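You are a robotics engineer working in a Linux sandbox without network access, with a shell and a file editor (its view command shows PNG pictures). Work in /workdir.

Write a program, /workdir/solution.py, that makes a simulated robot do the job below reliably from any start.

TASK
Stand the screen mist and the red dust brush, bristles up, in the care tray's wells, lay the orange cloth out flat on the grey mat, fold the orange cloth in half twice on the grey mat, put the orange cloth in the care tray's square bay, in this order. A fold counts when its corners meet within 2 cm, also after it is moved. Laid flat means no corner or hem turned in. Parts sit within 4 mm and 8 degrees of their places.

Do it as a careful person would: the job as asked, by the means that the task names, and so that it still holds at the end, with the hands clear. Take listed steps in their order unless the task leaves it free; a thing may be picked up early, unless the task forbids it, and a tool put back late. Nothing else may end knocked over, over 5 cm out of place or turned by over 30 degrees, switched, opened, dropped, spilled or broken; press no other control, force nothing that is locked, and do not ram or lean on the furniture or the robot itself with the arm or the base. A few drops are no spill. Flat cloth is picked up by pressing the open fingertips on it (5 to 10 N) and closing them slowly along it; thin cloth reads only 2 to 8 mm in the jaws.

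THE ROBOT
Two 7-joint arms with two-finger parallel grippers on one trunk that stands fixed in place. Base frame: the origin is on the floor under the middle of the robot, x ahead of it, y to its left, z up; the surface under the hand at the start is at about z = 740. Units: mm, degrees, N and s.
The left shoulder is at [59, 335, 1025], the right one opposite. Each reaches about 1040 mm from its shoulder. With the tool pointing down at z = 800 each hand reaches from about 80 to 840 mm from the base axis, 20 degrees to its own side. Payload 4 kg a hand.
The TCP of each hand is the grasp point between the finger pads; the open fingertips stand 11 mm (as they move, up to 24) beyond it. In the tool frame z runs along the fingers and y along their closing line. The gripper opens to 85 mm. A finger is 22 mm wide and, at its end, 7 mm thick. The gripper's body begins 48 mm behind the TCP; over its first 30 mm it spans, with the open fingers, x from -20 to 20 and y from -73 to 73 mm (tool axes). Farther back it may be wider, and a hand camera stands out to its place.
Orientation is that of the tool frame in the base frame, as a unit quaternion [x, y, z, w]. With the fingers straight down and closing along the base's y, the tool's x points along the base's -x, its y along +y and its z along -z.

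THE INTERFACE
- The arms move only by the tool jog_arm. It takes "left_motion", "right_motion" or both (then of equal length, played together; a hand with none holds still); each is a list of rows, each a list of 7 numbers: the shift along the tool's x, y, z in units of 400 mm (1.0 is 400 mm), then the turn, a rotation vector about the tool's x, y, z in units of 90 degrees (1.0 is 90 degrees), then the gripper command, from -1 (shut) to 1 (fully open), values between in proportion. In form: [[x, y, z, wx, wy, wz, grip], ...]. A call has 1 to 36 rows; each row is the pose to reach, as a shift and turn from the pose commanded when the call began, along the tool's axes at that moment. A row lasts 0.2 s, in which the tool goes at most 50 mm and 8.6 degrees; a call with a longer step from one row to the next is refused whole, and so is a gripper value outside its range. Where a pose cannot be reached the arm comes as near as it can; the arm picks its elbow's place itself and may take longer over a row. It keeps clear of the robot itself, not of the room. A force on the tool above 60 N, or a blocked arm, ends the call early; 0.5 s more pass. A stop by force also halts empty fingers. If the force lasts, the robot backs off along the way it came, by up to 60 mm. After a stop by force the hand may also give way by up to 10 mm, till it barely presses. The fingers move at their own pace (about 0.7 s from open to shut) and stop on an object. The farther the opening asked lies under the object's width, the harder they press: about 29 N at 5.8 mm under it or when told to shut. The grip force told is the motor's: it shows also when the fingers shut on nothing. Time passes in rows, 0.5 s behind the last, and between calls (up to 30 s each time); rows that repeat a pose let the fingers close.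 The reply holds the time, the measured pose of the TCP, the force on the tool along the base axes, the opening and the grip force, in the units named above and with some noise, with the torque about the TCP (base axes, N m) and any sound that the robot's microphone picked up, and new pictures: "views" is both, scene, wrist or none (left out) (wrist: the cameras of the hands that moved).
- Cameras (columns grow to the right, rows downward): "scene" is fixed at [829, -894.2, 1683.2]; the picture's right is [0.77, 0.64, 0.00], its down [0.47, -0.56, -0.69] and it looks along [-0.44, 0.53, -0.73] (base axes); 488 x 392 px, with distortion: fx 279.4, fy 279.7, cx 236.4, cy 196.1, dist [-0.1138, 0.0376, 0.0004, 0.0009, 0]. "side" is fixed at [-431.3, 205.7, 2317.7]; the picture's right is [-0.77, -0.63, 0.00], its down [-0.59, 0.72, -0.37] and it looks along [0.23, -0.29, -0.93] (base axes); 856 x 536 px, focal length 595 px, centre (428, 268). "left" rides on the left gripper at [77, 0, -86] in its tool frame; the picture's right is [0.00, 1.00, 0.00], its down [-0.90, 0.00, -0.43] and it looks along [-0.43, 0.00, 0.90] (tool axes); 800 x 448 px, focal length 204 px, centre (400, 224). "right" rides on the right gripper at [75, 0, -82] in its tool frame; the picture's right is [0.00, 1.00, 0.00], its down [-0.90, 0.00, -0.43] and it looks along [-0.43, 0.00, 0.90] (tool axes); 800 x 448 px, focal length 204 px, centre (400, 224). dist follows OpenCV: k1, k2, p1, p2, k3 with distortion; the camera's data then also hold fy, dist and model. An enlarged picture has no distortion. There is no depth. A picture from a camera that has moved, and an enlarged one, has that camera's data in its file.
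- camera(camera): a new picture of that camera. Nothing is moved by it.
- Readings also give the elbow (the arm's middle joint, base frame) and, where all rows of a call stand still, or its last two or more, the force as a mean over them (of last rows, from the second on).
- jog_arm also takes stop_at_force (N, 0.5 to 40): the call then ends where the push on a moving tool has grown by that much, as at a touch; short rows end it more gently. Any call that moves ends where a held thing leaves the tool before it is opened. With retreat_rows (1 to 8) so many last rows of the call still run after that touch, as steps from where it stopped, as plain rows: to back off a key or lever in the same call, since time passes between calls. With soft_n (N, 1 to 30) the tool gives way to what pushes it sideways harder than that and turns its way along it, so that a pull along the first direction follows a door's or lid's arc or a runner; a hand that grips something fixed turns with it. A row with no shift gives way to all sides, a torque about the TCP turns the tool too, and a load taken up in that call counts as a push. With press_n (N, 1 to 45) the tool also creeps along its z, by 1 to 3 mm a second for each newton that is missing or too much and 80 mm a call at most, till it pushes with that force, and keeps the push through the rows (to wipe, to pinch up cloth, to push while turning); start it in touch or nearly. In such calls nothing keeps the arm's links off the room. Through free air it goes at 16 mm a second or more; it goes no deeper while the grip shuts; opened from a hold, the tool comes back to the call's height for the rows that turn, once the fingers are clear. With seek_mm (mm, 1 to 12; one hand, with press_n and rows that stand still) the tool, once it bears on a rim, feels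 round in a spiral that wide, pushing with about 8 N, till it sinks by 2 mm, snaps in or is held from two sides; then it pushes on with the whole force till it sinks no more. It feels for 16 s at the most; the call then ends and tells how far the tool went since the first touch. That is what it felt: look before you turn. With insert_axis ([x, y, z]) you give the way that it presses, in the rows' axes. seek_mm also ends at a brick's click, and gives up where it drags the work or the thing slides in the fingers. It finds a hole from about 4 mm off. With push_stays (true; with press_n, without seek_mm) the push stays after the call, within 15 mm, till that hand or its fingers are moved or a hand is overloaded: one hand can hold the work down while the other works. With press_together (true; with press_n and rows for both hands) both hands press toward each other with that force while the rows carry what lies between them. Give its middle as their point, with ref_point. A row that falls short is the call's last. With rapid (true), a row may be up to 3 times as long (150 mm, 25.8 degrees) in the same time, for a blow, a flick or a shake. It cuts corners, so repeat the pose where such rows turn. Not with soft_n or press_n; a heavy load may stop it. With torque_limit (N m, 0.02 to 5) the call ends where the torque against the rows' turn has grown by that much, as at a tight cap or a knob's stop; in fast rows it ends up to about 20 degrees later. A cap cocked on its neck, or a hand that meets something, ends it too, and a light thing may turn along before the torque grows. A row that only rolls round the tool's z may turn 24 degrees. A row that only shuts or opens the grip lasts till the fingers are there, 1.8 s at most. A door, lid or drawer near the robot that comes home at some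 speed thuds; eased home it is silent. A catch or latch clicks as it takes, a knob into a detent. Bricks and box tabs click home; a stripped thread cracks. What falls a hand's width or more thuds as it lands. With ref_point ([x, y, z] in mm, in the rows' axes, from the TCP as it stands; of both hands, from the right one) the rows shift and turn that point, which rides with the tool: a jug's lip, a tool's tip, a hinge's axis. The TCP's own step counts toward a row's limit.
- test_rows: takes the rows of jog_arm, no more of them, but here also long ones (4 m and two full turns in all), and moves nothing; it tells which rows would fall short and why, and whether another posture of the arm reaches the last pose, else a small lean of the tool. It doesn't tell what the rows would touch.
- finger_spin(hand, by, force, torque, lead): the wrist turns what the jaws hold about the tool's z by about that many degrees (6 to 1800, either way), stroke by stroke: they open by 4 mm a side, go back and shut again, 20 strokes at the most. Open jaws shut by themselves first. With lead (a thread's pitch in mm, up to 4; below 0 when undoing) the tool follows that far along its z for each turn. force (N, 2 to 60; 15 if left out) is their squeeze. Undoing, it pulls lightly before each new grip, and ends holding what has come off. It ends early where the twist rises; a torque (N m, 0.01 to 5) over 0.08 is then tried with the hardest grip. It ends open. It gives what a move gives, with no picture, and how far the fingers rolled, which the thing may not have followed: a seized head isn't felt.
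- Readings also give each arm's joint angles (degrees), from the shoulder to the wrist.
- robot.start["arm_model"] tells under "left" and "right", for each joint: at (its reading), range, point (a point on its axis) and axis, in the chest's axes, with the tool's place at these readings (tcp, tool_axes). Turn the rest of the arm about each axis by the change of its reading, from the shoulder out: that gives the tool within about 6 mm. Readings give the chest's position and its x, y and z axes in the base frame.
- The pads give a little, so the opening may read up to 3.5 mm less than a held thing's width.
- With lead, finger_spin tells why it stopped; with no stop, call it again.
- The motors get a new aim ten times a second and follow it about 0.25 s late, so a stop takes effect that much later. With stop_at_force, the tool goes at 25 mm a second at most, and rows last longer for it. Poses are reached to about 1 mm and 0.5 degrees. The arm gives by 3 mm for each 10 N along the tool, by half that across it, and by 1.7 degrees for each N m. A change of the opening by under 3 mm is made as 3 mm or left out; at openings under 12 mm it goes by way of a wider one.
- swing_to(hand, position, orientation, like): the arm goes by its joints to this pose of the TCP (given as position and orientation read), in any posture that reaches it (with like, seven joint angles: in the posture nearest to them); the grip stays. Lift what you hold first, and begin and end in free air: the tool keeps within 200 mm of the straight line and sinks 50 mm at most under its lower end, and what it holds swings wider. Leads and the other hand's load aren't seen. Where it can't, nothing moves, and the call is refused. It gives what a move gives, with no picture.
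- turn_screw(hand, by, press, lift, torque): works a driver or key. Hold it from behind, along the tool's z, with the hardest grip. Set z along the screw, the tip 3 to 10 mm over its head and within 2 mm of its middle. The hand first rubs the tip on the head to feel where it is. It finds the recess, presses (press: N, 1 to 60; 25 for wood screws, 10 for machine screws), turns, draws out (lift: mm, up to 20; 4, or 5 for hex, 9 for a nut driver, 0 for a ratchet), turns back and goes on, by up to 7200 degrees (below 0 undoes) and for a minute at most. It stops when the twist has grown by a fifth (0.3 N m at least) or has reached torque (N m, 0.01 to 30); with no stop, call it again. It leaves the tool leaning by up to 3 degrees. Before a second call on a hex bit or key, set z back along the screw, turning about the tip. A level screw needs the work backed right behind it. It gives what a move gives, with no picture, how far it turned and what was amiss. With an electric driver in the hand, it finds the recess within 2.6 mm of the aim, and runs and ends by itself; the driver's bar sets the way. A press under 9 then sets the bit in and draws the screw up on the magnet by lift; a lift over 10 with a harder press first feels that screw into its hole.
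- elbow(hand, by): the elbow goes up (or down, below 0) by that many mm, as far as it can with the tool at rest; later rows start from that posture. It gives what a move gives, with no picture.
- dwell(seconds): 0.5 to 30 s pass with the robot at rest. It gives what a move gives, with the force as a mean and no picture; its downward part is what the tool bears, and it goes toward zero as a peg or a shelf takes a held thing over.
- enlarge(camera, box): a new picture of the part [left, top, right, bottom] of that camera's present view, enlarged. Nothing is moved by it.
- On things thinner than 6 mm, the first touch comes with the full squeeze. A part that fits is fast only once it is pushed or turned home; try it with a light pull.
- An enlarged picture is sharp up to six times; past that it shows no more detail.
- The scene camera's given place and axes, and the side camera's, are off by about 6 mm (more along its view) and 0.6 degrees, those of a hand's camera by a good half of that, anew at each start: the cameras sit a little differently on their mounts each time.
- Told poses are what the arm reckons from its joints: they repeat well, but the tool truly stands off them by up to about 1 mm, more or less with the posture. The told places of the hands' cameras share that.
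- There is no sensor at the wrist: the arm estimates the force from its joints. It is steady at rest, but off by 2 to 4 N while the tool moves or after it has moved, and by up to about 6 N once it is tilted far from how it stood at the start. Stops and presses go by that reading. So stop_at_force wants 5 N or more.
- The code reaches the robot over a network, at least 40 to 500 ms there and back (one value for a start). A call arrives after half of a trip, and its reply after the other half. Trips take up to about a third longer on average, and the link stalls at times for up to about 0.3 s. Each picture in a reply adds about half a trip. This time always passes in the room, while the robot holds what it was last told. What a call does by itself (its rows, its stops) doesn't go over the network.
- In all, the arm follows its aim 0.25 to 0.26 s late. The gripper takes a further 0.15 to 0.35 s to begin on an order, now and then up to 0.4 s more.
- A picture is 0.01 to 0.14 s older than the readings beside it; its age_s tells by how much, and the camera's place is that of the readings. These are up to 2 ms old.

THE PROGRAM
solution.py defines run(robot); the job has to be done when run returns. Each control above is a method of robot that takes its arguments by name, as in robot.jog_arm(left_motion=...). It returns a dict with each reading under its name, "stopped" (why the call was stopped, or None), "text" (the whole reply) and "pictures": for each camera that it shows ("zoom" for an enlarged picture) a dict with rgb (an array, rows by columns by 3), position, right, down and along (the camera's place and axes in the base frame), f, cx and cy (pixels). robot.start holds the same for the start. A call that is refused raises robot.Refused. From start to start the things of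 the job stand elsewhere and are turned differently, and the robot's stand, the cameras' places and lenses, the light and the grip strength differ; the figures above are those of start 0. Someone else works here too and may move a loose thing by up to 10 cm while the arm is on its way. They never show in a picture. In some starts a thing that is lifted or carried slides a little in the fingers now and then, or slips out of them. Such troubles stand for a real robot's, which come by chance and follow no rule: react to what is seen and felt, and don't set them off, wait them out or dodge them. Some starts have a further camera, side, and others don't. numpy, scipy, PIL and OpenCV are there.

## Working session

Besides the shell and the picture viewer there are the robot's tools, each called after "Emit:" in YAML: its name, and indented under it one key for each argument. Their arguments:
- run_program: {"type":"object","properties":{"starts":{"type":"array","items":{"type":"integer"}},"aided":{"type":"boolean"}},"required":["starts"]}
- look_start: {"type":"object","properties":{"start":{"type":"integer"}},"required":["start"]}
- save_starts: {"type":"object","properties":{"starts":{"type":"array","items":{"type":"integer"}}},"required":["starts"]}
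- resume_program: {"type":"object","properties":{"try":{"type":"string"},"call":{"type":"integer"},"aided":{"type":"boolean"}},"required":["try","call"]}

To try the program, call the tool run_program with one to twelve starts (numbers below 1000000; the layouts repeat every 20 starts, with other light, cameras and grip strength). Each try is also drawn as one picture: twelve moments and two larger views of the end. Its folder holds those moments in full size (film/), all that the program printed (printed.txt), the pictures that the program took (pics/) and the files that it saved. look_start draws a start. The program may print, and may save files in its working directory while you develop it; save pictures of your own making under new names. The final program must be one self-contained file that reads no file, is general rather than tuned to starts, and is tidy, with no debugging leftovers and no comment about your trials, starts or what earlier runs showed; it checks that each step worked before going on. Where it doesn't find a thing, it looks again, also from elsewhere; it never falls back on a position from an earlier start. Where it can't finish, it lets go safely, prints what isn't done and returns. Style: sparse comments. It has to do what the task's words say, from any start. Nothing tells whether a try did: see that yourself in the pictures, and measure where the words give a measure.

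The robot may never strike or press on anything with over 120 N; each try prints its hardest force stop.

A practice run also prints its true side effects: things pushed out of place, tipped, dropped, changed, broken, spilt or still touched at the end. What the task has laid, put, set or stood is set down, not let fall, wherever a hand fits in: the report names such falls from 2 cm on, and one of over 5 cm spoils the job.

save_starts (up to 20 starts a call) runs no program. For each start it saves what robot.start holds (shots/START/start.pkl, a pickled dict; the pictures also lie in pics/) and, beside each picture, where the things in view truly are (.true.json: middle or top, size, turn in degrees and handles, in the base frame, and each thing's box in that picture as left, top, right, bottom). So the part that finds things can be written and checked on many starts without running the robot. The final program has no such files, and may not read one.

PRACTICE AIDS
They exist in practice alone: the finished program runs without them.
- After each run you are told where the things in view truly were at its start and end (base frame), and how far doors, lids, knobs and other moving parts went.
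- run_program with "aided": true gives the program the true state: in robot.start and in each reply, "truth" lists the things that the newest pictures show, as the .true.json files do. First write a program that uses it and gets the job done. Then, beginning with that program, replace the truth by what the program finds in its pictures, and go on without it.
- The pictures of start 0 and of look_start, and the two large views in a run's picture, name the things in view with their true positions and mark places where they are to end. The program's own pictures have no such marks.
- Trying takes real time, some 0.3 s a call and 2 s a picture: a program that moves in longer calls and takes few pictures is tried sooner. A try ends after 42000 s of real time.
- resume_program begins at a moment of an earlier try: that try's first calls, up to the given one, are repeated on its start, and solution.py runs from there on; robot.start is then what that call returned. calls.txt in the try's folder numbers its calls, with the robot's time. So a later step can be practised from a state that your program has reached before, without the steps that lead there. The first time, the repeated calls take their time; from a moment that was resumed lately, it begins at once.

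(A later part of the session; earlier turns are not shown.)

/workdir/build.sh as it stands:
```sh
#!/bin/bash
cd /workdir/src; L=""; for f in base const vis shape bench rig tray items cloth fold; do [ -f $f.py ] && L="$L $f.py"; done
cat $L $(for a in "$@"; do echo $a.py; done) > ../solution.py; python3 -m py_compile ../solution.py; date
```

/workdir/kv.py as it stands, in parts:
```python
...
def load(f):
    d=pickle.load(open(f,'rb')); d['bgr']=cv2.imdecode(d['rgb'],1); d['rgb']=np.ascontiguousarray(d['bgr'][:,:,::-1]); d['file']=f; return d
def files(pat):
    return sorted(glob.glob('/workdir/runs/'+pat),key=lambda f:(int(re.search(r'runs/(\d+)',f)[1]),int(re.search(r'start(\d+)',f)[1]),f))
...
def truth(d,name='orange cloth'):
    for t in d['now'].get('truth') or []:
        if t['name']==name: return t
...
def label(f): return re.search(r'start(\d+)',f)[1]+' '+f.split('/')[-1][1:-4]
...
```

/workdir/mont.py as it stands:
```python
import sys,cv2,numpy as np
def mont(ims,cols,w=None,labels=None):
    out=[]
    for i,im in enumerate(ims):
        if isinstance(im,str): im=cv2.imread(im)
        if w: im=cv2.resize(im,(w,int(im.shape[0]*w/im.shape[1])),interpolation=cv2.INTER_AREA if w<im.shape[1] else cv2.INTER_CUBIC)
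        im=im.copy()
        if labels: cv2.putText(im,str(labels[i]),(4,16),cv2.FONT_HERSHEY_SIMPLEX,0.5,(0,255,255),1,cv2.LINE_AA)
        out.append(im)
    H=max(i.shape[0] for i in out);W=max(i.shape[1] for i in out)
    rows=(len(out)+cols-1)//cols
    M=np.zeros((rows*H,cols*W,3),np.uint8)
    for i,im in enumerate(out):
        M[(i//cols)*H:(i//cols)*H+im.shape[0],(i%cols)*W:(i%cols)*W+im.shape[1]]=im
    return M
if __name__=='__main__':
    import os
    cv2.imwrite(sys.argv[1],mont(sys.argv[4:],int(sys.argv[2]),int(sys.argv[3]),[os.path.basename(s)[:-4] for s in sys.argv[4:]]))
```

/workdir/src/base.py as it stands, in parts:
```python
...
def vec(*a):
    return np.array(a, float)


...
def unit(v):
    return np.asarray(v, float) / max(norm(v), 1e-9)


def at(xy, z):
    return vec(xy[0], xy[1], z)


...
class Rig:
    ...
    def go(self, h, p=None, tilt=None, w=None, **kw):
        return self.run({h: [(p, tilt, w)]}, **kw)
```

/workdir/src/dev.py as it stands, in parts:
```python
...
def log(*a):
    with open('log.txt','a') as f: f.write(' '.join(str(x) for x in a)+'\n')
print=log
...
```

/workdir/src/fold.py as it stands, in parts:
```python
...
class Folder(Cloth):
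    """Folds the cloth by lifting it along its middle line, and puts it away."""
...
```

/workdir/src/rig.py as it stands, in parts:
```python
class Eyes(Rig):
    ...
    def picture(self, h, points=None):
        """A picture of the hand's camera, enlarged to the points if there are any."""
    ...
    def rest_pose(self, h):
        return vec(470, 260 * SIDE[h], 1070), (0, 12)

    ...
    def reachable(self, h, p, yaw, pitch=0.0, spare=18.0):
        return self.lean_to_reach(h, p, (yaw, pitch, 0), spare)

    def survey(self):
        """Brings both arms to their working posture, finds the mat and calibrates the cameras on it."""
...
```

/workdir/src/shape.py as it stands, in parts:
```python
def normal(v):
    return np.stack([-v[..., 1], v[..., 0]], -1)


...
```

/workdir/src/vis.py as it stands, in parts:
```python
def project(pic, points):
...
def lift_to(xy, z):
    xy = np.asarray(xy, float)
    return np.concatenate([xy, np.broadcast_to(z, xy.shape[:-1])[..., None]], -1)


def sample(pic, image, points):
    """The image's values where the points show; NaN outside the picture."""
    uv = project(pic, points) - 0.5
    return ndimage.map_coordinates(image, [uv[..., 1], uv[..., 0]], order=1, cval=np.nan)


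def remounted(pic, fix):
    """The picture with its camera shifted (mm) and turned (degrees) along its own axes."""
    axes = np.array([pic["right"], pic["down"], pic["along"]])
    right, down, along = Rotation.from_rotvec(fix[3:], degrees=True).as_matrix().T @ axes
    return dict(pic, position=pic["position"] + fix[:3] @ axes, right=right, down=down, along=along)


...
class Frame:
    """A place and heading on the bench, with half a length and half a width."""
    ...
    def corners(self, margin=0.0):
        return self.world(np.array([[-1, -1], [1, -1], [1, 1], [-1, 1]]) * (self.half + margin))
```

```bash
cd /workdir && ls runs/005_start*/ | head -60; cat kv.py lib.py; ls runs | grep 005; cat src/exp3.py | head -30; python3 - <<'E'
import json,glob
for f in sorted(glob.glob('shots/0/pics/*.true.json'))[:1]:
    print(json.dumps(json.load(open(f)))[:3500])
E
```

```text
runs/005_start10/:
calls.txt
film
film.png
k001_survey_left.pkl
k002_survey_right.pkl
k003_items_left.pkl
k004_heap_right.pkl
k005_heap_zright.pkl
k006_items_zleft.pkl
k007_tray_left.pkl
k008_tray_zleft.pkl
log.txt
pics
printed.txt
solution.py

runs/005_start11/:
calls.txt
film
film.png
k001_survey_left.pkl
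k002_survey_right.pkl
k003_items_left.pkl
k004_heap_right.pkl
k005_heap_zright.pkl
k006_items_zleft.pkl
k007_tray_left.pkl
k008_tray_zleft.pkl
log.txt
pics
printed.txt
solution.py

runs/005_start12/:
calls.txt
film
film.png
k001_survey_left.pkl
k002_survey_right.pkl
k003_items_left.pkl
k004_heap_right.pkl
k005_heap_zright.pkl
k006_items_zleft.pkl
k007_tray_left.pkl
k008_tray_zleft.pkl
log.txt
pics
printed.txt
solution.py

runs/005_start14/:
calls.txt
film
film.png
k001_survey_left.pkl
k002_survey_right.pkl
k003_items_left.pkl
k004_heap_right.pkl
k005_heap_zright.pkl
import pickle,glob,cv2,numpy as np,re,sys
from mont import mont
def load(f):
    d=pickle.load(open(f,'rb')); d['bgr']=cv2.imdecode(d['rgb'],1); d['rgb']=np.ascontiguousarray(d['bgr'][:,:,::-1]); d['file']=f; return d
def files(pat):
    return sorted(glob.glob('/workdir/runs/'+pat),key=lambda f:(int(re.search(r'runs/(\d+)',f)[1]),int(re.search(r'start(\d+)',f)[1]),f))
def proj(pic,P):
    d=np.asarray(P,float)-pic['position']
    return np.stack([pic['cx']+pic['f']*(d@pic['right'])/(d@pic['along']),pic['cy']+pic['f']*(d@pic['down'])/(d@pic['along'])],-1)
def truth(d,name='orange cloth'):
    for t in d['now'].get('truth') or []:
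        if t['name']==name: return t
def marked(d):
    im=d['bgr'].copy(); t=truth(d)
    if t:
        for i,(u,v) in enumerate(proj(d,t['own_corners'])):
            if abs(u)<5000 and abs(v)<5000:
                cv2.circle(im,(int(u),int(v)),7,(255,255,0),1); cv2.putText(im,str(i),(int(u)+8,int(v)),0,0.6,(255,255,0),2)
    return im
def label(f): return re.search(r'start(\d+)',f)[1]+' '+f.split('/')[-1][1:-4]
if __name__=='__main__':
    fs=[]
    for p in sys.argv[3:]: fs+=files(p)
    if len(sys.argv)>4: fs=sorted(fs,key=lambda f:(int(re.search(r'runs/(\d+)',f)[1]),int(re.search(r'start(\d+)',f)[1]),f))
    cv2.imwrite('/workdir/tmp/a.png',mont([marked(load(f)) for f in fs],int(sys.argv[1]),int(sys.argv[2]),[label(f) for f in fs]))
import os
for _f in ['base','const','vis','shape','bench','rig','tray','items','cloth','fold']:
    _p=f'/workdir/src/{_f}.py'
    if os.path.exists(_p): exec(compile(open(_p).read(),_p,'exec'))
from kv import load,files,truth,label,marked
from mont import mont
import pickle,time,json,glob
005_start10
005_start11
005_start12
005_start14
005_start15
005_start16
005_start19
005_start4
005_start6
005_start7
005_start8
005_start9

def run(robot):
    g = Rig(robot)
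    T = {t['name']: t for t in robot.start['truth']}
    mat=np.array(T['grey mat']['top'])
    c = np.array(cloth_truth(g)['own_corners'])
    cen = np.array(cloth_truth(g)['centre'])
    k=start_index(robot)
    p = c[2] if k%2==0 else cen
    g.run({'right':[(at(p,880), down(-90), 60)], 'left':[(vec(470,300,1000),down(90))]})
    g.go('right', at(p,790 if k%2==0 else 780), step=25)
    g.grip('right',0,hold=2); rep(g,'grip')
    x=min(mat[0]-70,560)
    g.run({'right':[(at(p,950),),(vec(x,mat[1]-60,1150),down(-110,-35)),(vec(x,mat[1]-20,1230),down(-130,-60))], 
           'left':[(vec(470,330,1000),down(110,-20)),(vec(x-60,mat[1]+330,960),down(110,-45)),(vec(x-100,mat[1]+270,960),down(110,-85))]}, step=35, hold=5, views='both'); rep(g,'hang')
    g.picture('side')
    g.run({'right':[(vec(x,mat[1]+60,1130),down(-110,-40)),(vec(x,mat[1]-60,950),down(-90,-20)),(vec(x,mat[1]-220,810),down(-90,-20)),(vec(x,mat[1]-330,775),down(-90,-20))],
           'left':[(vec(x-100,mat[1]+350,1000),down(110,-50)),(vec(x-50,mat[1]+300,1000),down(90,-10)),(vec(x-50,mat[1]+200,1000),down(90,0)),(vec(x,mat[1]+30,1000),down(90,-10))]},step=30,views='both'); rep(g,'laid')
    g.picture('side')
{"time_s": 0.0, "things": [{"name": "screen mist", "centre": [516.0, 294.0, 785.0], "size": [38.0, 38.0, 91.0], "yaw": -87.0, "tilt": 0, "foot_top_z": [740.0, 831.0], "box": [435, 182, 468, 222]}, {"name": "red dust brush", "centre": [508.0, 224.0, 768.0], "size": [26.0, 25.0, 56.0], "yaw": 44.0, "tilt": 0, "foot_top_z": [740.0, 796.0], "box": [394, 181, 414, 208]}, {"name": "orange cloth", "centre": [555.0, -303.0, 762.0], "corners": [[481.0, -362.0, 751.0], [534.0, -404.0, 741.0], [635.0, -234.0, 752.0], [518.0, -209.0, 767.0]], "top_z": 808.0, "own_corners": [[553.0, -313.0, 741.0], [534.0, -404.0,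 741.0], [555.0, -283.0, 808.0], [616.0, -231.0, 741.0]], "lies_open": 0.27, "box": [13, 172, 157, 259]}, {"name": "grey mat", "top": [668.0, -45.0, 740.0], "size": [400.0, 380.0], "yaw": -90.0}, {"name": "care tray's square bay", "top": [657.0, 265.0, 744.0], "size": [190.0, 190.0], "yaw": -90.0}, {"name": "care tray", "centre": [688.0, 265.0, 755.0], "size": [200.0, 262.0, 30.0], "yaw": -90.0, "tilt": 0, "foot_top_z": [740.0, 770.0], "box": [367, 217, 490, 332]}, {"name": "white charging lead", "centre": [767.0, -410.0, 742.0], "corners": [[711.0, -387.0, 742.0], [714.0, -437.0, 742.0], [847.0, -436.0, 744.0], [847.0, -384.0, 744.0]], "top_z": 744.0, "box": [77, 281, 140, 331]}]}
```

View /workdir/start0/pics/000_left.png

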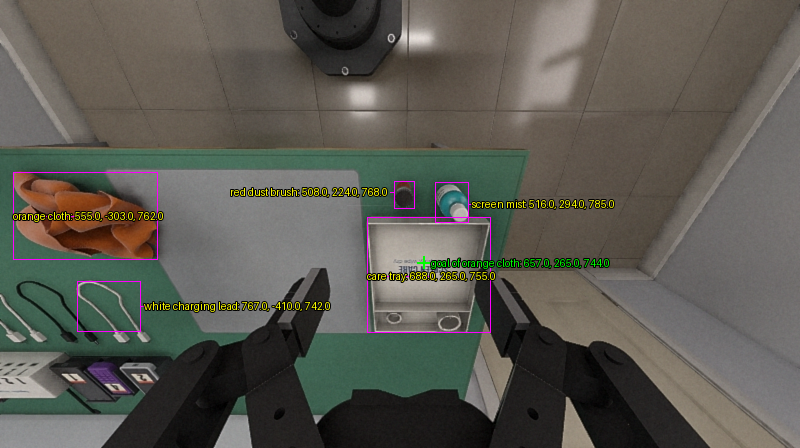

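```bash
cd /workdir && python3 - <<'E'
from lib import *
fs=[]
for s in (4,6,14,19): fs+=files(f'005_start{s}/k006*')+files(f'005_start{s}/k008*')
ims=[load(f) for f in fs]
for d in ims: print(label(d['file']),d['rgb'].shape,np.round(d['position']),np.round(d['along'],2),round(d['f']),d.keys())
cv2.imwrite('tmp/a.png',mont([d['bgr'] for d in ims],4,480,[label(f) for f in fs]))
for k in range(20):
    T={}
    for f in glob.glob(f'shots/{k}/pics/*.true.json'):
        for t in json.load(open(f))['things']: T[t['name']]=t
    m=np.array(T['grey mat']['top'])
    print(k,m[:2],*[(n[:6],(np.array(T[n]['centre'])-m)[:2].tolist(),T[n]['size'],T[n]['yaw'],T[n]['tilt']) for n in('screen mist','red dust brush','care tray') if n in T],[n for n in T if 'well' in n])
E
```

```text
4 006_items_zleft (448, 800, 3) [ 420.  370. 1018.] [-0.27  0.01 -0.96] 696 dict_keys(['position', 'right', 'down', 'along', 'f', 'cx', 'cy', 'age_s', 'rgb', 'now', 'bgr', 'file'])
4 008_tray_zleft (448, 800, 3) [ 658.  364. 1012.] [ 0.04 -0.   -1.  ] 875 dict_keys(['position', 'right', 'down', 'along', 'f', 'cx', 'cy', 'age_s', 'rgb', 'now', 'bgr', 'file'])
6 006_items_zleft (448, 800, 3) [ 362.  296. 1019.] [-0.26 -0.   -0.96] 696 dict_keys(['position', 'right', 'down', 'along', 'f', 'cx', 'cy', 'age_s', 'rgb', 'now', 'bgr', 'file'])
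6 008_tray_zleft (448, 800, 3) [ 605.  315. 1010.] [ 0.04 -0.   -1.  ] 866 dict_keys(['position', 'right', 'down', 'along', 'f', 'cx', 'cy', 'age_s', 'rgb', 'now', 'bgr', 'file'])
14 006_items_zleft (448, 800, 3) [ 574.  305. 1018.] [-0.27 -0.01 -0.96] 693 dict_keys(['position', 'right', 'down', 'along', 'f', 'cx', 'cy', 'age_s', 'rgb', 'now', 'bgr', 'file'])
14 008_tray_zleft (448, 800, 3) [ 806.  312. 1011.] [ 0.04  0.   -1.  ] 870 dict_keys(['position', 'right', 'down', 'along', 'f', 'cx', 'cy', 'age_s', 'rgb', 'now', 'bgr', 'file'])
19 006_items_zleft (448, 800, 3) [ 442.  397. 1018.] [-0.27  0.   -0.96] 699 dict_keys(['position', 'right', 'down', 'along', 'f', 'cx', 'cy', 'age_s', 'rgb', 'now', 'bgr', 'file'])
19 008_tray_zleft (448, 800, 3) [ 657.  414. 1012.] [ 0.05 -0.   -1.  ] 880 dict_keys(['position', 'right', 'down', 'along', 'f', 'cx', 'cy', 'age_s', 'rgb', 'now', 'bgr', 'file'])
0 [668. -45.] ('screen', [-152.0, 339.0], [38.0, 38.0, 91.0], -87.0, 0) ('red du', [-160.0, 269.0], [26.0, 25.0, 56.0], 44.0, 0) ('care t', [20.0, 310.0], [200.0, 262.0, 30.0], -90.0, 0) []
1 [518.   5.] ('screen', [-172.0, 282.0], [38.0, 38.0, 91.0], -65.0, 0) ('red du', [-153.0, 218.0], [26.0, 25.0, 56.0], 102.0, 0) ('care t', [20.0, 310.0], [200.0, 262.0, 30.0], -90.0, 0) []
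2 [518.   5.] ('screen', [-169.0, 348.0], [38.0, 38.0, 91.0], 64.0, 0) ('red du', [-178.0, 215.0], [26.0, 25.0, 56.0], -126.0, 0) ('care t', [20.0, 310.0], [200.0, 262.0, 30.0], -90.0, 0) []
3 [618. -95.] ('screen', [-146.0, 333.0], [38.0, 38.0, 91.0], -90.0, 0) ('red du', [-170.0, 283.0], [26.0, 25.0, 56.0], 5.0, 0) ('care t', [20.0, 310.0], [200.0, 262.0, 30.0], -90.0, 0) []
4 [568.  55.] ('screen', [-167.0, 350.0], [38.0, 38.0, 91.0], -83.0, 0) ('red du', [-175.0, 281.0], [26.0, 25.0, 56.0], 152.0, 0) ('care t', [20.0, 310.0], [200.0, 262.0, 30.0], -90.0, 0) []
5 [618. -45.] ('screen', [-181.0, 320.0], [38.0, 38.0, 91.0], -89.0, 0) ('red du', [-159.0, 239.0], [26.0, 25.0, 56.0], -158.0, 0) ('care t', [20.0, 310.0], [200.0, 262.0, 30.0], -90.0, 0) []
6 [518.   5.] ('screen', [-175.0, 338.0], [38.0, 38.0, 91.0], -81.0, 0) ('red du', [-174.0, 245.0], [26.0, 25.0, 56.0], -147.0, 0) ('care t', [20.0, 310.0], [200.0, 262.0, 30.0], -90.0, 0) []
7 [618. -45.] ('screen', [-174.0, 299.0], [38.0, 38.0, 91.0], 36.0, 0) ('red du', [-150.0, 233.0], [26.0, 25.0, 56.0], 24.0, 0) ('care t', [20.0, 310.0], [200.0, 262.0, 30.0], -90.0, 0) []
8 [618.  55.] ('screen', [-155.0, 319.0], [38.0, 38.0, 91.0], 45.0, 0) ('red du', [-182.0, 218.0], [26.0, 25.0, 56.0], -87.0, 0) ('care t', [20.0, 310.0], [200.0, 262.0, 30.0], -90.0, 0) []
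9 [618.  55.] ('screen', [-174.0, 344.0], [38.0, 38.0, 91.0], 167.0, 0) ('red du', [-164.0, 267.0], [26.0, 25.0, 56.0], 31.0, 0) ('care t', [20.0, 310.0], [200.0, 262.0, 30.0], -90.0, 0) []
10 [618. 105.] ('screen', [-168.0, 338.0], [38.0, 38.0, 91.0], -98.0, 0) ('red du', [-145.0, 237.0], [26.0, 25.0, 56.0], -94.0, 0) ('care t', [20.0, 310.0], [200.0, 262.0, 30.0], -90.0, 0) []
11 [618.  55.] ('screen', [-155.0, 330.0], [38.0, 38.0, 91.0], -91.0, 0) ('red du', [-165.0, 246.0], [26.0, 25.0, 56.0], -123.0, 0) ('care t', [20.0, 310.0], [200.0, 262.0, 30.0], -90.0, 0) []
12 [568.   5.] ('screen', [-152.0, 321.0], [38.0, 38.0, 91.0], -89.0, 0) ('red du', [-152.0, 274.0], [26.0, 25.0, 56.0], -179.0, 0) ('care t', [20.0, 310.0], [200.0, 262.0, 30.0], -90.0, 0) []
13 [568. -45.] ('screen', [-172.0, 342.0], [38.0, 38.0, 91.0], -86.0, 0) ('red du', [-153.0, 246.0], [26.0, 25.0, 56.0], -108.0, 0) ('care t', [20.0, 310.0], [200.0, 262.0, 30.0], -90.0, 0) []
14 [718.   5.] ('screen', [-166.0, 343.0], [38.0, 38.0, 91.0], 26.0, 0) ('red du', [-161.0, 258.0], [26.0, 25.0, 56.0], 119.0, 0) ('care t', [20.0, 310.0], [200.0, 262.0, 30.0], -90.0, 0) []
15 [718.   5.] ('screen', [-155.0, 323.0], [38.0, 38.0, 91.0], -83.0, 0) ('red du', [-180.0, 267.0], [26.0, 25.0, 56.0], 161.0, 0) ('care t', [20.0, 310.0], [200.0, 262.0, 30.0], -90.0, 0) []
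16 [568. -45.] ('screen', [-166.0, 346.0], [38.0, 38.0, 91.0], -150.0, 0) ('red du', [-159.0, 279.0], [26.0, 25.0, 56.0], 106.0, 0) ('care t', [20.0, 310.0], [200.0, 262.0, 30.0], -90.0, 0) []
17 [618. -45.] ('screen', [-164.0, 328.0], [38.0, 38.0, 91.0], 21.0, 0) ('red du', [-171.0, 212.0], [26.0, 25.0, 56.0], -13.0, 0) ('care t', [20.0, 310.0], [200.0, 262.0, 30.0], -90.0, 0) []
18 [618.  55.] ('screen', [-161.0, 325.0], [38.0, 38.0, 91.0], 76.0, 0) ('red du', [-166.0, 258.0], [26.0, 25.0, 56.0], -75.0, 0) ('care t', [20.0, 310.0], [200.0, 262.0, 30.0], -90.0, 0) []
19 [568. 105.] ('screen', [-149.0, 332.0], [38.0, 38.0, 91.0], -11.0, 0) ('red du', [-150.0, 252.0], [26.0, 25.0, 56.0], -87.0, 0) ('care t', [20.0, 310.0], [200.0, 262.0, 30.0], -90.0, 0) []
```

View /workdir/tmp/a.png

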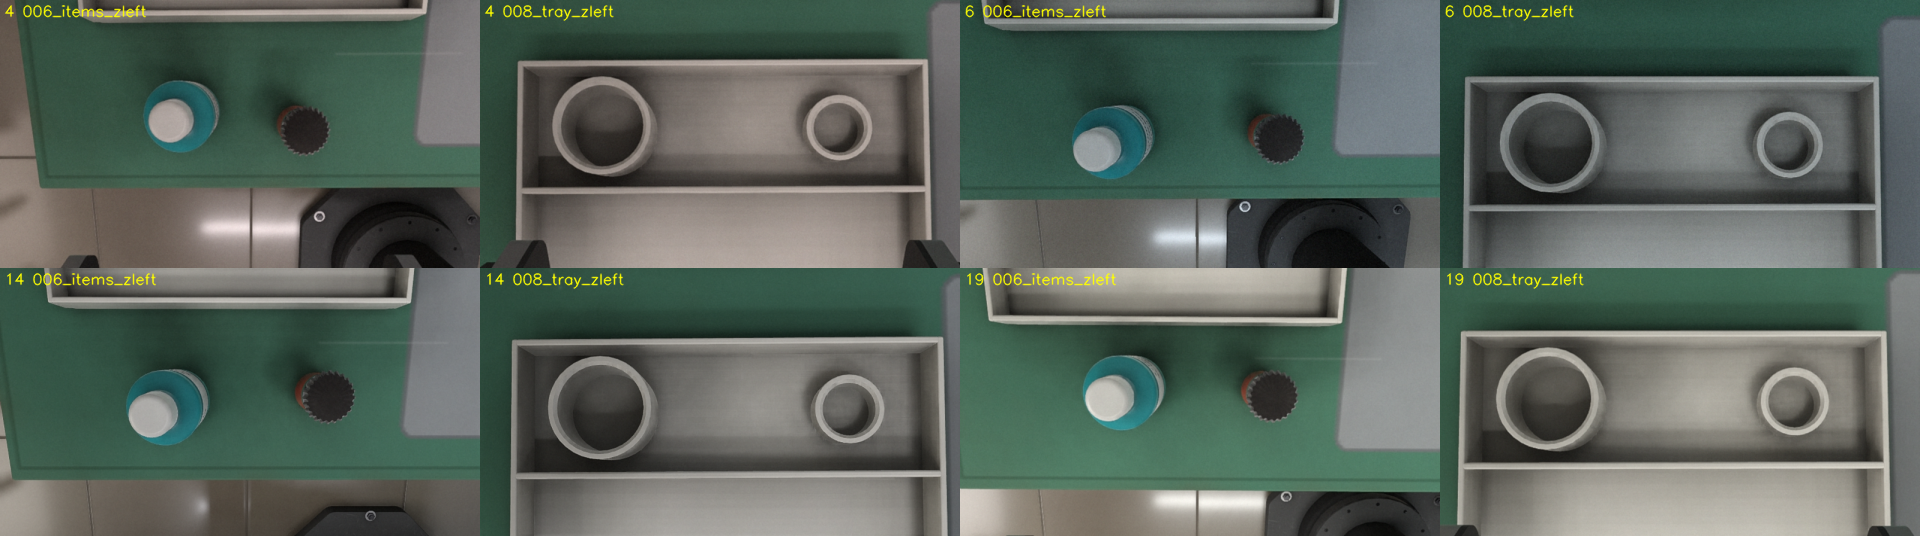

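```bash
cd /workdir && cat > src/exp20.py <<'E'

def run(robot):
    g=Folder(robot); g.survey(); m=g.mat
    T={t['name']:t for t in robot.start['truth']}
    T.update({t['name']:t for t in g.now['truth']})
    tray=np.array(T['care tray']['centre']); b=np.array(T['screen mist']['centre']); r=np.array(T['red dust brush']['centre'])
    g.go('right',*g.rest_pose('right'))
    def box(c,hx,hy,z0,z1): return np.vstack([lift_to(Frame(c,0,(hx,hy)).corners(),g.z+z) for z in(z0,z1)])
    def shot(p,yaw,pitch,pts):
        g.go('left',p,g.reachable('left',p,yaw,pitch),85,hold=1); g.picture('left'); g.picture('left',pts)
    w=tray[:2]+vec(100,0)
    shot(at(tray[:2]-vec(50,0),g.z+230),0,20,box(tray,150,120,30,30))
    shot(at(w-vec(30,0),g.z+130),0,25,box(w,40,110,0,30))
    shot(at(w-vec(90,0),g.z+110),0,45,box(w,40,110,0,30))
    shot(at(w-vec(60,-70),g.z+130),0,25,box(w,40,110,0,30))
    c=(b+r)[:2]/2
    shot(at(c,g.z+200),0,5,box(c,60,90,0,90))
    shot(at(b[:2],g.z+130),0,0,box(b,35,35,0,90))
    shot(at(r[:2],g.z+125),0,0,box(r,25,25,0,56))
    shot(at(c+vec(90,0),g.z+110),0,-15,box(c,30,75,0,90))
E
./build.sh dev blog exp20 guard && python3 mock.py 6 14
```

```text
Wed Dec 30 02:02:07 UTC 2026
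start 6
sim time 41
start 14
sim time 41
```

Emit:
run_program:
  starts: [22,34,23,39]
  aided: true

```text
start 22: the program ran to its end; ended at 54 s after 39 calls; force stops 0; side effects: none; picture: runs/050_start22/film.png
truly, at the start (base frame, mm): screen mist middle [349.0, 353.0, 785.0], turned 64.0 degrees; red dust brush middle [340.0, 220.0, 768.0], turned -126.0 degrees; orange cloth middle [447.0, -240.0, 758.0], its own corners [[448.0, -248.0, 741.0], [458.0, -343.0, 741.0], [440.0, -263.0, 787.0], [493.0, -160.0, 741.0]], 26% lying open; grey mat top [518.0, 5.0, 740.0], turned -90.0 degrees; care tray's square bay top [507.0, 315.0, 744.0], turned -90.0 degrees; care tray middle [538.0, 315.0, 755.0], turned -90.0 degrees
truly, at the end (base frame, mm): screen mist middle [349.0, 353.0, 785.0], turned 64.0 degrees; red dust brush middle [340.0, 220.0, 768.0], turned -126.0 degrees; orange cloth middle [447.0, -240.0, 758.0], its own corners [[448.0, -248.0, 741.0], [458.0, -343.0, 741.0], [440.0, -263.0, 787.0], [493.0, -160.0, 741.0]], 26% lying open; grey mat top [518.0, 5.0, 740.0], turned -90.0 degrees; care tray's square bay top [507.0, 315.0, 744.0], turned -90.0 degrees; care tray middle [538.0, 315.0, 755.0], turned -90.0 degrees; white charging lead middle [617.0, -360.0, 742.0]; small flat plug middle [716.0, -334.0, 744.0], turned -90.0 degrees; black charging lead middle [618.0, -484.0, 742.0]; wide plug middle [717.0, -386.0, 744.0], turned -90.0 degrees

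start 34: the program ran to its end; ended at 57 s after 39 calls; force stops 0; side effects: none; picture: runs/050_start34/film.png
truly, at the start (base frame, mm): screen mist middle [552.0, 349.0, 785.0], turned 26.0 degrees; red dust brush middle [557.0, 263.0, 768.0], turned 119.0 degrees; orange cloth middle [627.0, -288.0, 766.0], its own corners [[625.0, -288.0, 741.0], [608.0, -380.0, 741.0], [676.0, -292.0, 782.0], [683.0, -174.0, 741.0]], 22% lying open; grey mat top [718.0, 5.0, 740.0], turned -90.0 degrees; care tray's square bay top [707.0, 315.0, 744.0], turned -90.0 degrees; care tray middle [738.0, 315.0, 755.0], turned -90.0 degrees
truly, at the end (base frame, mm): screen mist middle [552.0, 349.0, 785.0], turned 26.0 degrees; red dust brush middle [557.0, 263.0, 768.0], turned 119.0 degrees; orange cloth middle [627.0, -288.0, 766.0], its own corners [[625.0, -288.0, 741.0], [608.0, -380.0, 741.0], [676.0, -292.0, 782.0], [683.0, -174.0, 741.0]], 22% lying open; grey mat top [718.0, 5.0, 740.0], turned -90.0 degrees; care tray's square bay top [707.0, 315.0, 744.0], turned -90.0 degrees; care tray middle [738.0, 315.0, 755.0], turned -90.0 degrees

start 23: the program ran to its end; ended at 48 s after 39 calls; force stops 0; side effects: none; picture: runs/050_start23/film.png
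truly, at the start (base frame, mm): screen mist middle [472.0, 238.0, 785.0], turned -90.0 degrees; red dust brush middle [448.0, 188.0, 768.0], turned 5.0 degrees; orange cloth middle [508.0, -368.0, 767.0], its own corners [[520.0, -378.0, 741.0], [492.0, -467.0, 741.0], [503.0, -344.0, 788.0], [572.0, -273.0, 741.0]], 22% lying open; grey mat top [618.0, -95.0, 740.0], turned -90.0 degrees; care tray's square bay top [607.0, 215.0, 744.0], turned -90.0 degrees; care tray middle [638.0, 215.0, 755.0], turned -90.0 degrees; white charging lead middle [717.0, -460.0, 742.0]
truly, at the end (base frame, mm): screen mist middle [472.0, 238.0, 785.0], turned -90.0 degrees; red dust brush middle [448.0, 188.0, 768.0], turned 5.0 degrees; orange cloth middle [508.0, -368.0, 767.0], its own corners [[520.0, -378.0, 741.0], [492.0, -467.0, 741.0], [503.0, -344.0, 788.0], [572.0, -273.0, 741.0]], 22% lying open; grey mat top [618.0, -95.0, 740.0], turned -90.0 degrees; care tray's square bay top [607.0, 215.0, 744.0], turned -90.0 degrees; care tray middle [638.0, 215.0, 755.0], turned -90.0 degrees

start 39: the program ran to its end; ended at 56 s after 39 calls; force stops 0; side effects: none; picture: runs/050_start39/film.png
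truly, at the start (base frame, mm): screen mist middle [419.0, 437.0, 785.0], turned -11.0 degrees; red dust brush middle [418.0, 357.0, 768.0], turned -87.0 degrees; orange cloth middle [439.0, -175.0, 767.0], its own corners [[459.0, -199.0, 741.0], [444.0, -273.0, 741.0], [441.0, -148.0, 787.0], [489.0, -86.0, 741.0]], 22% lying open; grey mat top [568.0, 105.0, 740.0], turned -90.0 degrees; care tray's square bay top [557.0, 415.0, 744.0], turned -90.0 degrees; care tray middle [588.0, 415.0, 755.0], turned -90.0 degrees
truly, at the end (base frame, mm): screen mist middle [419.0, 437.0, 785.0], turned -11.0 degrees; red dust brush middle [418.0, 357.0, 768.0], turned -87.0 degrees; orange cloth middle [439.0, -175.0, 767.0], its own corners [[459.0, -199.0, 741.0], [444.0, -273.0, 741.0], [441.0, -148.0, 787.0], [489.0, -86.0, 741.0]], 22% lying open; grey mat top [568.0, 105.0, 740.0], turned -90.0 degrees; care tray's square bay top [557.0, 415.0, 744.0], turned -90.0 degrees; care tray middle [588.0, 415.0, 755.0], turned -90.0 degrees; white charging lead middle [667.0, -260.0, 742.0]; black charging lead middle [667.0, -384.0, 742.0]; small flat plug middle [766.0, -234.0, 744.0], turned -90.0 degrees; wide plug middle [767.0, -286.0, 744.0], turned -90.0 degrees
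```

```bash
cd /workdir && ls runs/050_start34/; grep -v 'came\|enla' runs/050_start22/log.txt | cut -c1-120; python3 - <<'E'
from lib import *
fs=[f for f in files('050_start34/k*shot*')]
ims=[load(f) for f in fs]
z=[d for d in ims if d['f']>220]
cv2.imwrite('tmp/a.png',mont([d['bgr'] for d in z],3,660,[label(d['file']) for d in z]))
E
```

```text
calls.txt
film
film.png
k004_survey_l.pkl
k005_survey_r.pkl
k007_survey_l.pkl
k008_survey_r.pkl
k010_survey_l.pkl
k011_survey_r.pkl
k013_survey_l.pkl
k014_survey_r.pkl
k017_shot_l.pkl
k018_shot_l.pkl
k020_shot_l.pkl
k021_shot_l.pkl
k023_shot_l.pkl
k024_shot_l.pkl
k026_shot_l.pkl
k027_shot_l.pkl
k029_shot_l.pkl
k030_shot_l.pkl
k032_shot_l.pkl
k033_shot_l.pkl
k035_shot_l.pkl
k036_shot_l.pkl
k038_shot_l.pkl
k039_shot_l.pkl
log.txt
pics
printed.txt
solution.py
#1 8.7s/29 swin swing<survey | l [470,260,1070] [0,12,0] w85.3 F[0,-1,1] C[[448,-248,741],[458,-343,741],[440,-263,787],
#2 17.3s/55 swin swing<survey | r [470,-260,1070] [0,12,0] w85.3 F[1,1,0] C[[448,-248,741],[458,-343,741],[440,-263,787]
#3 18.2s/59 jog_ survey | l [469,260,1071] [0,12,0] w85.3 F[0,0,0] | r [470,-260,1070] [0,12,0] w85.3 F[2,0,0]
#6 22.6s/74 jog_ survey | l [478,203,949] [-70,5,0] w85.3 F[-1,-1,1] | r [478,-197,949] [70,5,0] w85.3 F[0,0,0] C[[448,-
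#9 26.5s/88 jog_ survey | l [490,193,930] [0,35,0] w85.3 F[0,0,0] | r [490,-187,930] [0,35,0] w85.3 F[0,-1,0] C[[448,-24
#12 30.0s/100 jog_ survey | l [429,153,980] [60,0,0] w85.3 F[-1,0,0] | r [429,-146,980] [-60,0,0] w85.3 F[1,-1,-1] C[[44
#15 33.9s/114 jog_ run | r [469,-260,1070] [0,12,0] w85.3 F[-1,-1,-2] C[[448,-248,741],[458,-343,741],[440,-263,787],[49
#16 36.4s/121 jog_ shot | l [487,316,970] [0,20,0] w85.3 F[0,0,1] C[[448,-248,741],[458,-343,741],[440,-263,787],[493,-1
#19 38.8s/131 jog_ shot | l [608,315,868] [0,25,0] w85.3 F[0,0,1] C[[448,-248,741],[458,-343,741],[440,-263,787],[493,-1
#22 41.5s/141 jog_ shot | l [548,315,850] [0,45,0] w85.3 F[1,0,0] C[[448,-248,741],[458,-343,741],[440,-263,787],[493,-1
#25 44.1s/152 jog_ shot | l [578,386,869] [0,25,0] w85.3 F[1,0,1] C[[448,-248,741],[458,-343,741],[440,-263,787],[493,-1
#28 46.9s/162 jog_ shot | l [344,287,939] [0,5,0] w85.3 F[0,1,0] C[[448,-248,741],[458,-343,741],[440,-263,787],[493,-16
#31 49.1s/171 jog_ shot | l [348,353,869] [0,0,0] w85.3 F[0,0,1] C[[448,-248,741],[458,-343,741],[440,-263,787],[493,-16
#34 51.3s/178 jog_ shot | l [341,220,864] [0,0,0] w85.3 F[-1,-1,0] C[[448,-248,741],[458,-343,741],[440,-263,787],[493,-
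#37 53.5s/188 jog_ shot | l [435,287,849] [0,-15,0] w85.3 F[-2,0,1] C[[448,-248,741],[458,-343,741],[440,-263,787],[493,
```

View /workdir/tmp/a.png

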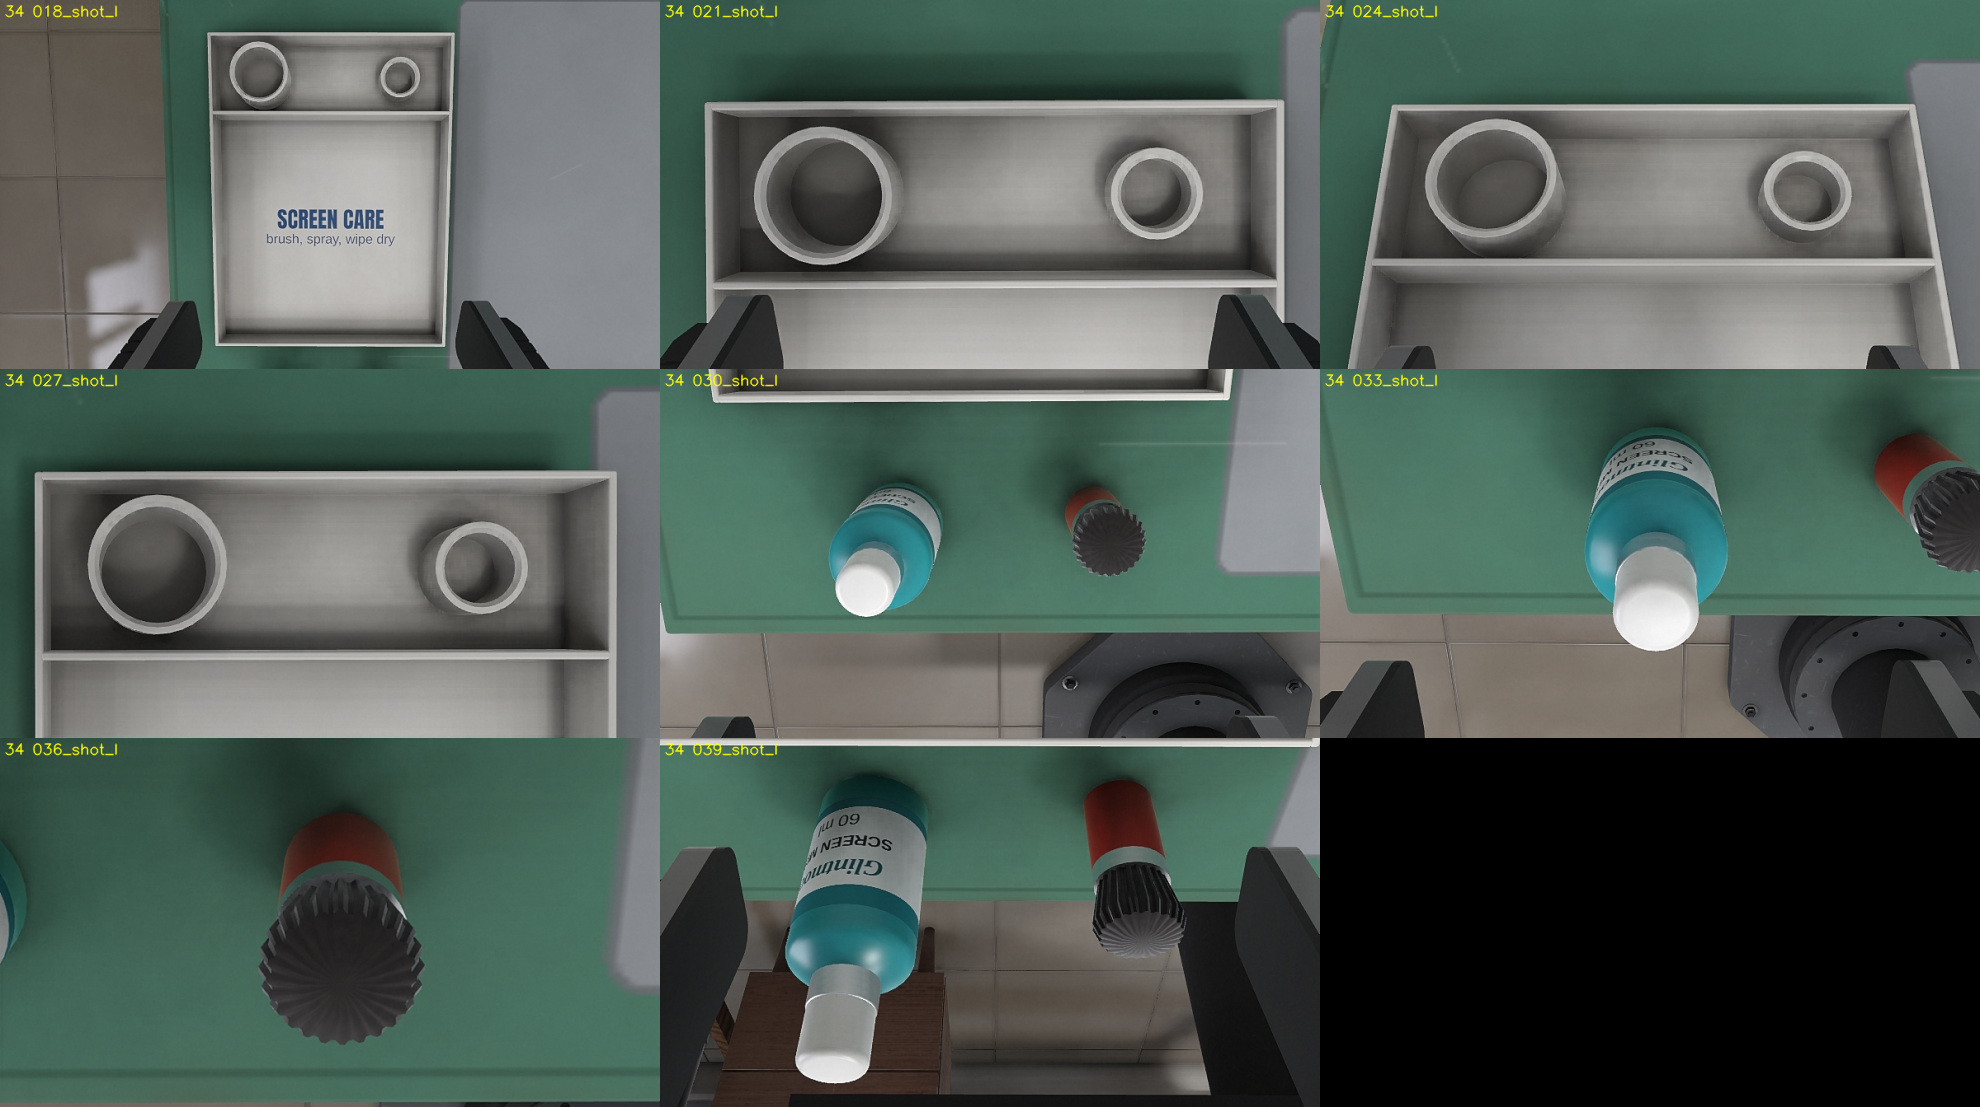

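```bash
cd /workdir && cat > tmp/m1.py <<'E'
import sys; sys.path.insert(0,'/workdir')
from lib import *
def P(f):
    d=load(f); return remounted(d,d['fix'])
def ringfit(pic,c,z,r0):
    g=cv2.GaussianBlur(pic['rgb'].astype(np.float32).mean(2),(0,0),0.7)
    a=np.linspace(0,2*np.pi,72,endpoint=False); u=np.c_[np.cos(a),np.sin(a)]
    def s(x):
        f=lambda r: np.log(sample(pic,g,lift_to(x[:2]+u*r,z))+5)
        return -np.nanmean(np.minimum(f(x[2]+.8)-f(x[2]-.8),.3)+np.minimum(f(x[3]-.8)-f(x[3]+.8),.3))
    best=min((s(np.r_[c+(i,j),r0,r0+3]),i,j) for i in range(-12,13) for j in range(-12,13))
    return optimize.minimize(s,np.r_[c+best[1:],r0,r0+3],method='Nelder-Mead',options=dict(initial_simplex=np.r_[c+best[1:],r0,r0+3]+np.vstack([np.zeros(4),np.eye(4)*.7]))).x
for s in (22,23,34,39):
    pics=[P(f) for f in files(f'050_start{s}/k*shot*')]; pics=[p for p in pics if p['f']>220][:4]
    T=truth(pics[0],'care tray')['centre']; z0=pics[0]['z']; print(s,'z',round(z0,1))
    for c,r0 in(((96,58),21),((96,-58),12)):
        z=766
        fits=[ringfit(p,np.array(T[:2])+c,z,r0) for p in pics]
        # triangulate
        A=np.zeros((3,3)); b=np.zeros(3)
        for p,f in zip(pics,fits):
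            d=unit(at(f,z)-p['position']); M=np.eye(3)-np.outer(d,d); A+=M; b+=M@p['position']
        X=np.linalg.solve(A,b)
        fits=[ringfit(p,X[:2],X[2],r0) for p in pics]
        print('  ',(X-at(T,740)).round(1),[(np.r_[f[:2]-T[:2],f[2:]]).round(1).tolist() for f in fits])
E
python3 tmp/m1.py
cat > tmp/m2.py <<'E'
import sys; sys.path.insert(0,'/workdir')
from lib import *
def P(f):
    d=load(f); return remounted(d,d['fix'])
out=[]
for s in (22,34):
  pic=P(files(f'050_start{s}/k039*')[0])
  for n in('screen mist','red dust brush'):
    c=np.array(truth(pic,n)['centre'][:2]); w=unit(pic['position'][:2]-c); side=normal(w)
    zz,ss=np.mgrid[100:-10:-.2,-30:30:.2]
    for front in (0,1):
        r=(19 if n[0]=='s' else 10)*front
        pts=lift_to(c+ss[...,None]*side+w*np.sqrt(np.maximum(r*r-ss**2,0))[...,None],0); pts[...,2]=740+zz
        uv=project(pic,pts).astype(np.float32)-.5
        im=cv2.remap(pic['bgr'],uv[...,0],uv[...,1],1)
        for z in range(0,100,10): cv2.line(im,(0,(100-z)*5),(25,(100-z)*5),(0,255,255),1); cv2.putText(im,str(z),(0,(100-z)*5-2),0,.4,(0,255,255))
        for x in range(-20,21,10): cv2.line(im,(150+x*5,530),(150+x*5,550),(0,255,255),1)
        out.append(im)
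cv2.imwrite('/workdir/tmp/a.png',np.hstack(out[:4]))
E
python3 tmp/m2.py
```

```text
22 z 739.0
   [99.  59.  28.2] [[98.9, 59.1, 19.3, 23.7], [99.0, 59.4, 19.4, 24.0], [99.3, 59.1, 19.4, 23.6], [99.0, 59.1, 19.3, 24.0]]
   [ 98.6 -57.2  16.2] [[98.4, -57.3, 12.7, 16.8], [98.9, -56.9, 12.9, 16.3], [98.8, -57.3, 12.7, 16.6], [98.7, -57.0, 12.7, 16.6]]
23 z 739.8
   [98.4 59.4 30.2] [[98.5, 59.8, 19.4, 23.9], [97.9, 59.5, 19.5, 23.9], [98.0, 59.3, 19.5, 23.9], [99.1, 59.2, 19.4, 23.8]]
   [ 98.3 -57.1  17.2] [[98.5, -56.7, 12.6, 16.7], [98.4, -56.8, 12.2, 16.5], [98.2, -57.0, 12.7, 16.8], [98.4, -57.3, 12.9, 16.7]]
34 z 739.6
   [99.7 58.5 27.9] [[99.8, 58.3, 19.3, 23.6], [99.7, 58.6, 19.5, 24.1], [100.2, 58.6, 19.5, 23.8], [99.4, 58.8, 19.5, 23.8]]
   [ 99.4 -58.3  15.7] [[99.4, -57.9, 12.5, 16.4], [99.1, -58.3, 12.6, 16.2], [99.9, -58.0, 12.8, 16.5], [99.0, -58.1, 12.5, 16.5]]
39 z 739.5
   [98.  56.7 29.1] [[98.3, 56.9, 19.4, 23.3], [97.9, 56.9, 19.4, 23.7], [98.0, 56.3, 19.5, 23.7], [97.6, 56.6, 21.3, 23.5]]
   [ 98.4 -59.2  16.4] [[98.3, -58.6, 12.7, 16.4], [98.6, -59.0, 12.6, 16.4], [98.3, -59.8, 12.5, 16.6], [98.0, -59.2, 12.6, 16.2]]
```

View /workdir/tmp/a.png

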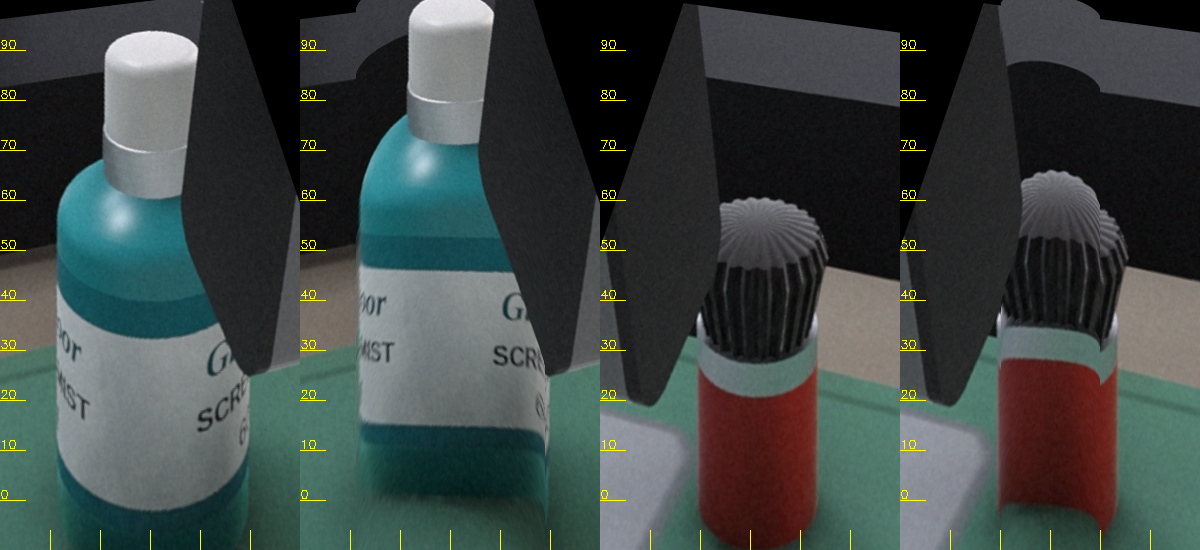

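```bash
cd /workdir && python3 - <<'E'
from lib import *
fs=[]
for s in (22,34): fs+=files(f'050_start{s}/k004*')+files(f'050_start{s}/k029*')+files(f'050_start{s}/k032*')
ims=[load(f) for f in fs]
cv2.imwrite('tmp/a.png',mont([d['bgr'] for d in ims],3,660,[label(d['file']) for d in ims]))
# colour statistics
for s in (22,23,34,39):
    d=load(files(f'050_start{s}/k030*')[0]); pic=remounted(d,d['fix'])
    out=[]
    for n,r,z in(('screen mist',15,65),('screen mist',19,50),('screen mist',19,7),('screen mist',0,91),('red dust brush',11.7,14),('red dust brush',0,56),('red dust brush',50,0)):
        c=np.array(truth(d,n)['centre'][:2]); w=unit(pic['position'][:2]-c)
        u,v=project(pic,at(c+w*r,740+z)).astype(int); out.append(d['rgb'][v-1:v+2,u-1:u+2].mean((0,1)).astype(int).tolist())
    print(s,out)
E
```

```text
22 [[34, 105, 113], [20, 65, 74], [31, 66, 59], [176, 176, 178], [71, 28, 22], [39, 38, 38], [62, 100, 87]]
23 [[30, 88, 89], [37, 72, 70], [35, 64, 52], [185, 183, 175], [47, 27, 21], [36, 35, 31], [39, 61, 48]]
34 [[39, 118, 123], [42, 106, 108], [60, 78, 78], [233, 233, 233], [68, 33, 27], [49, 46, 46], [63, 98, 84]]
39 [[30, 96, 99], [46, 95, 95], [43, 57, 55], [188, 193, 191], [41, 26, 22], [37, 36, 36], [56, 57, 54]]
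```

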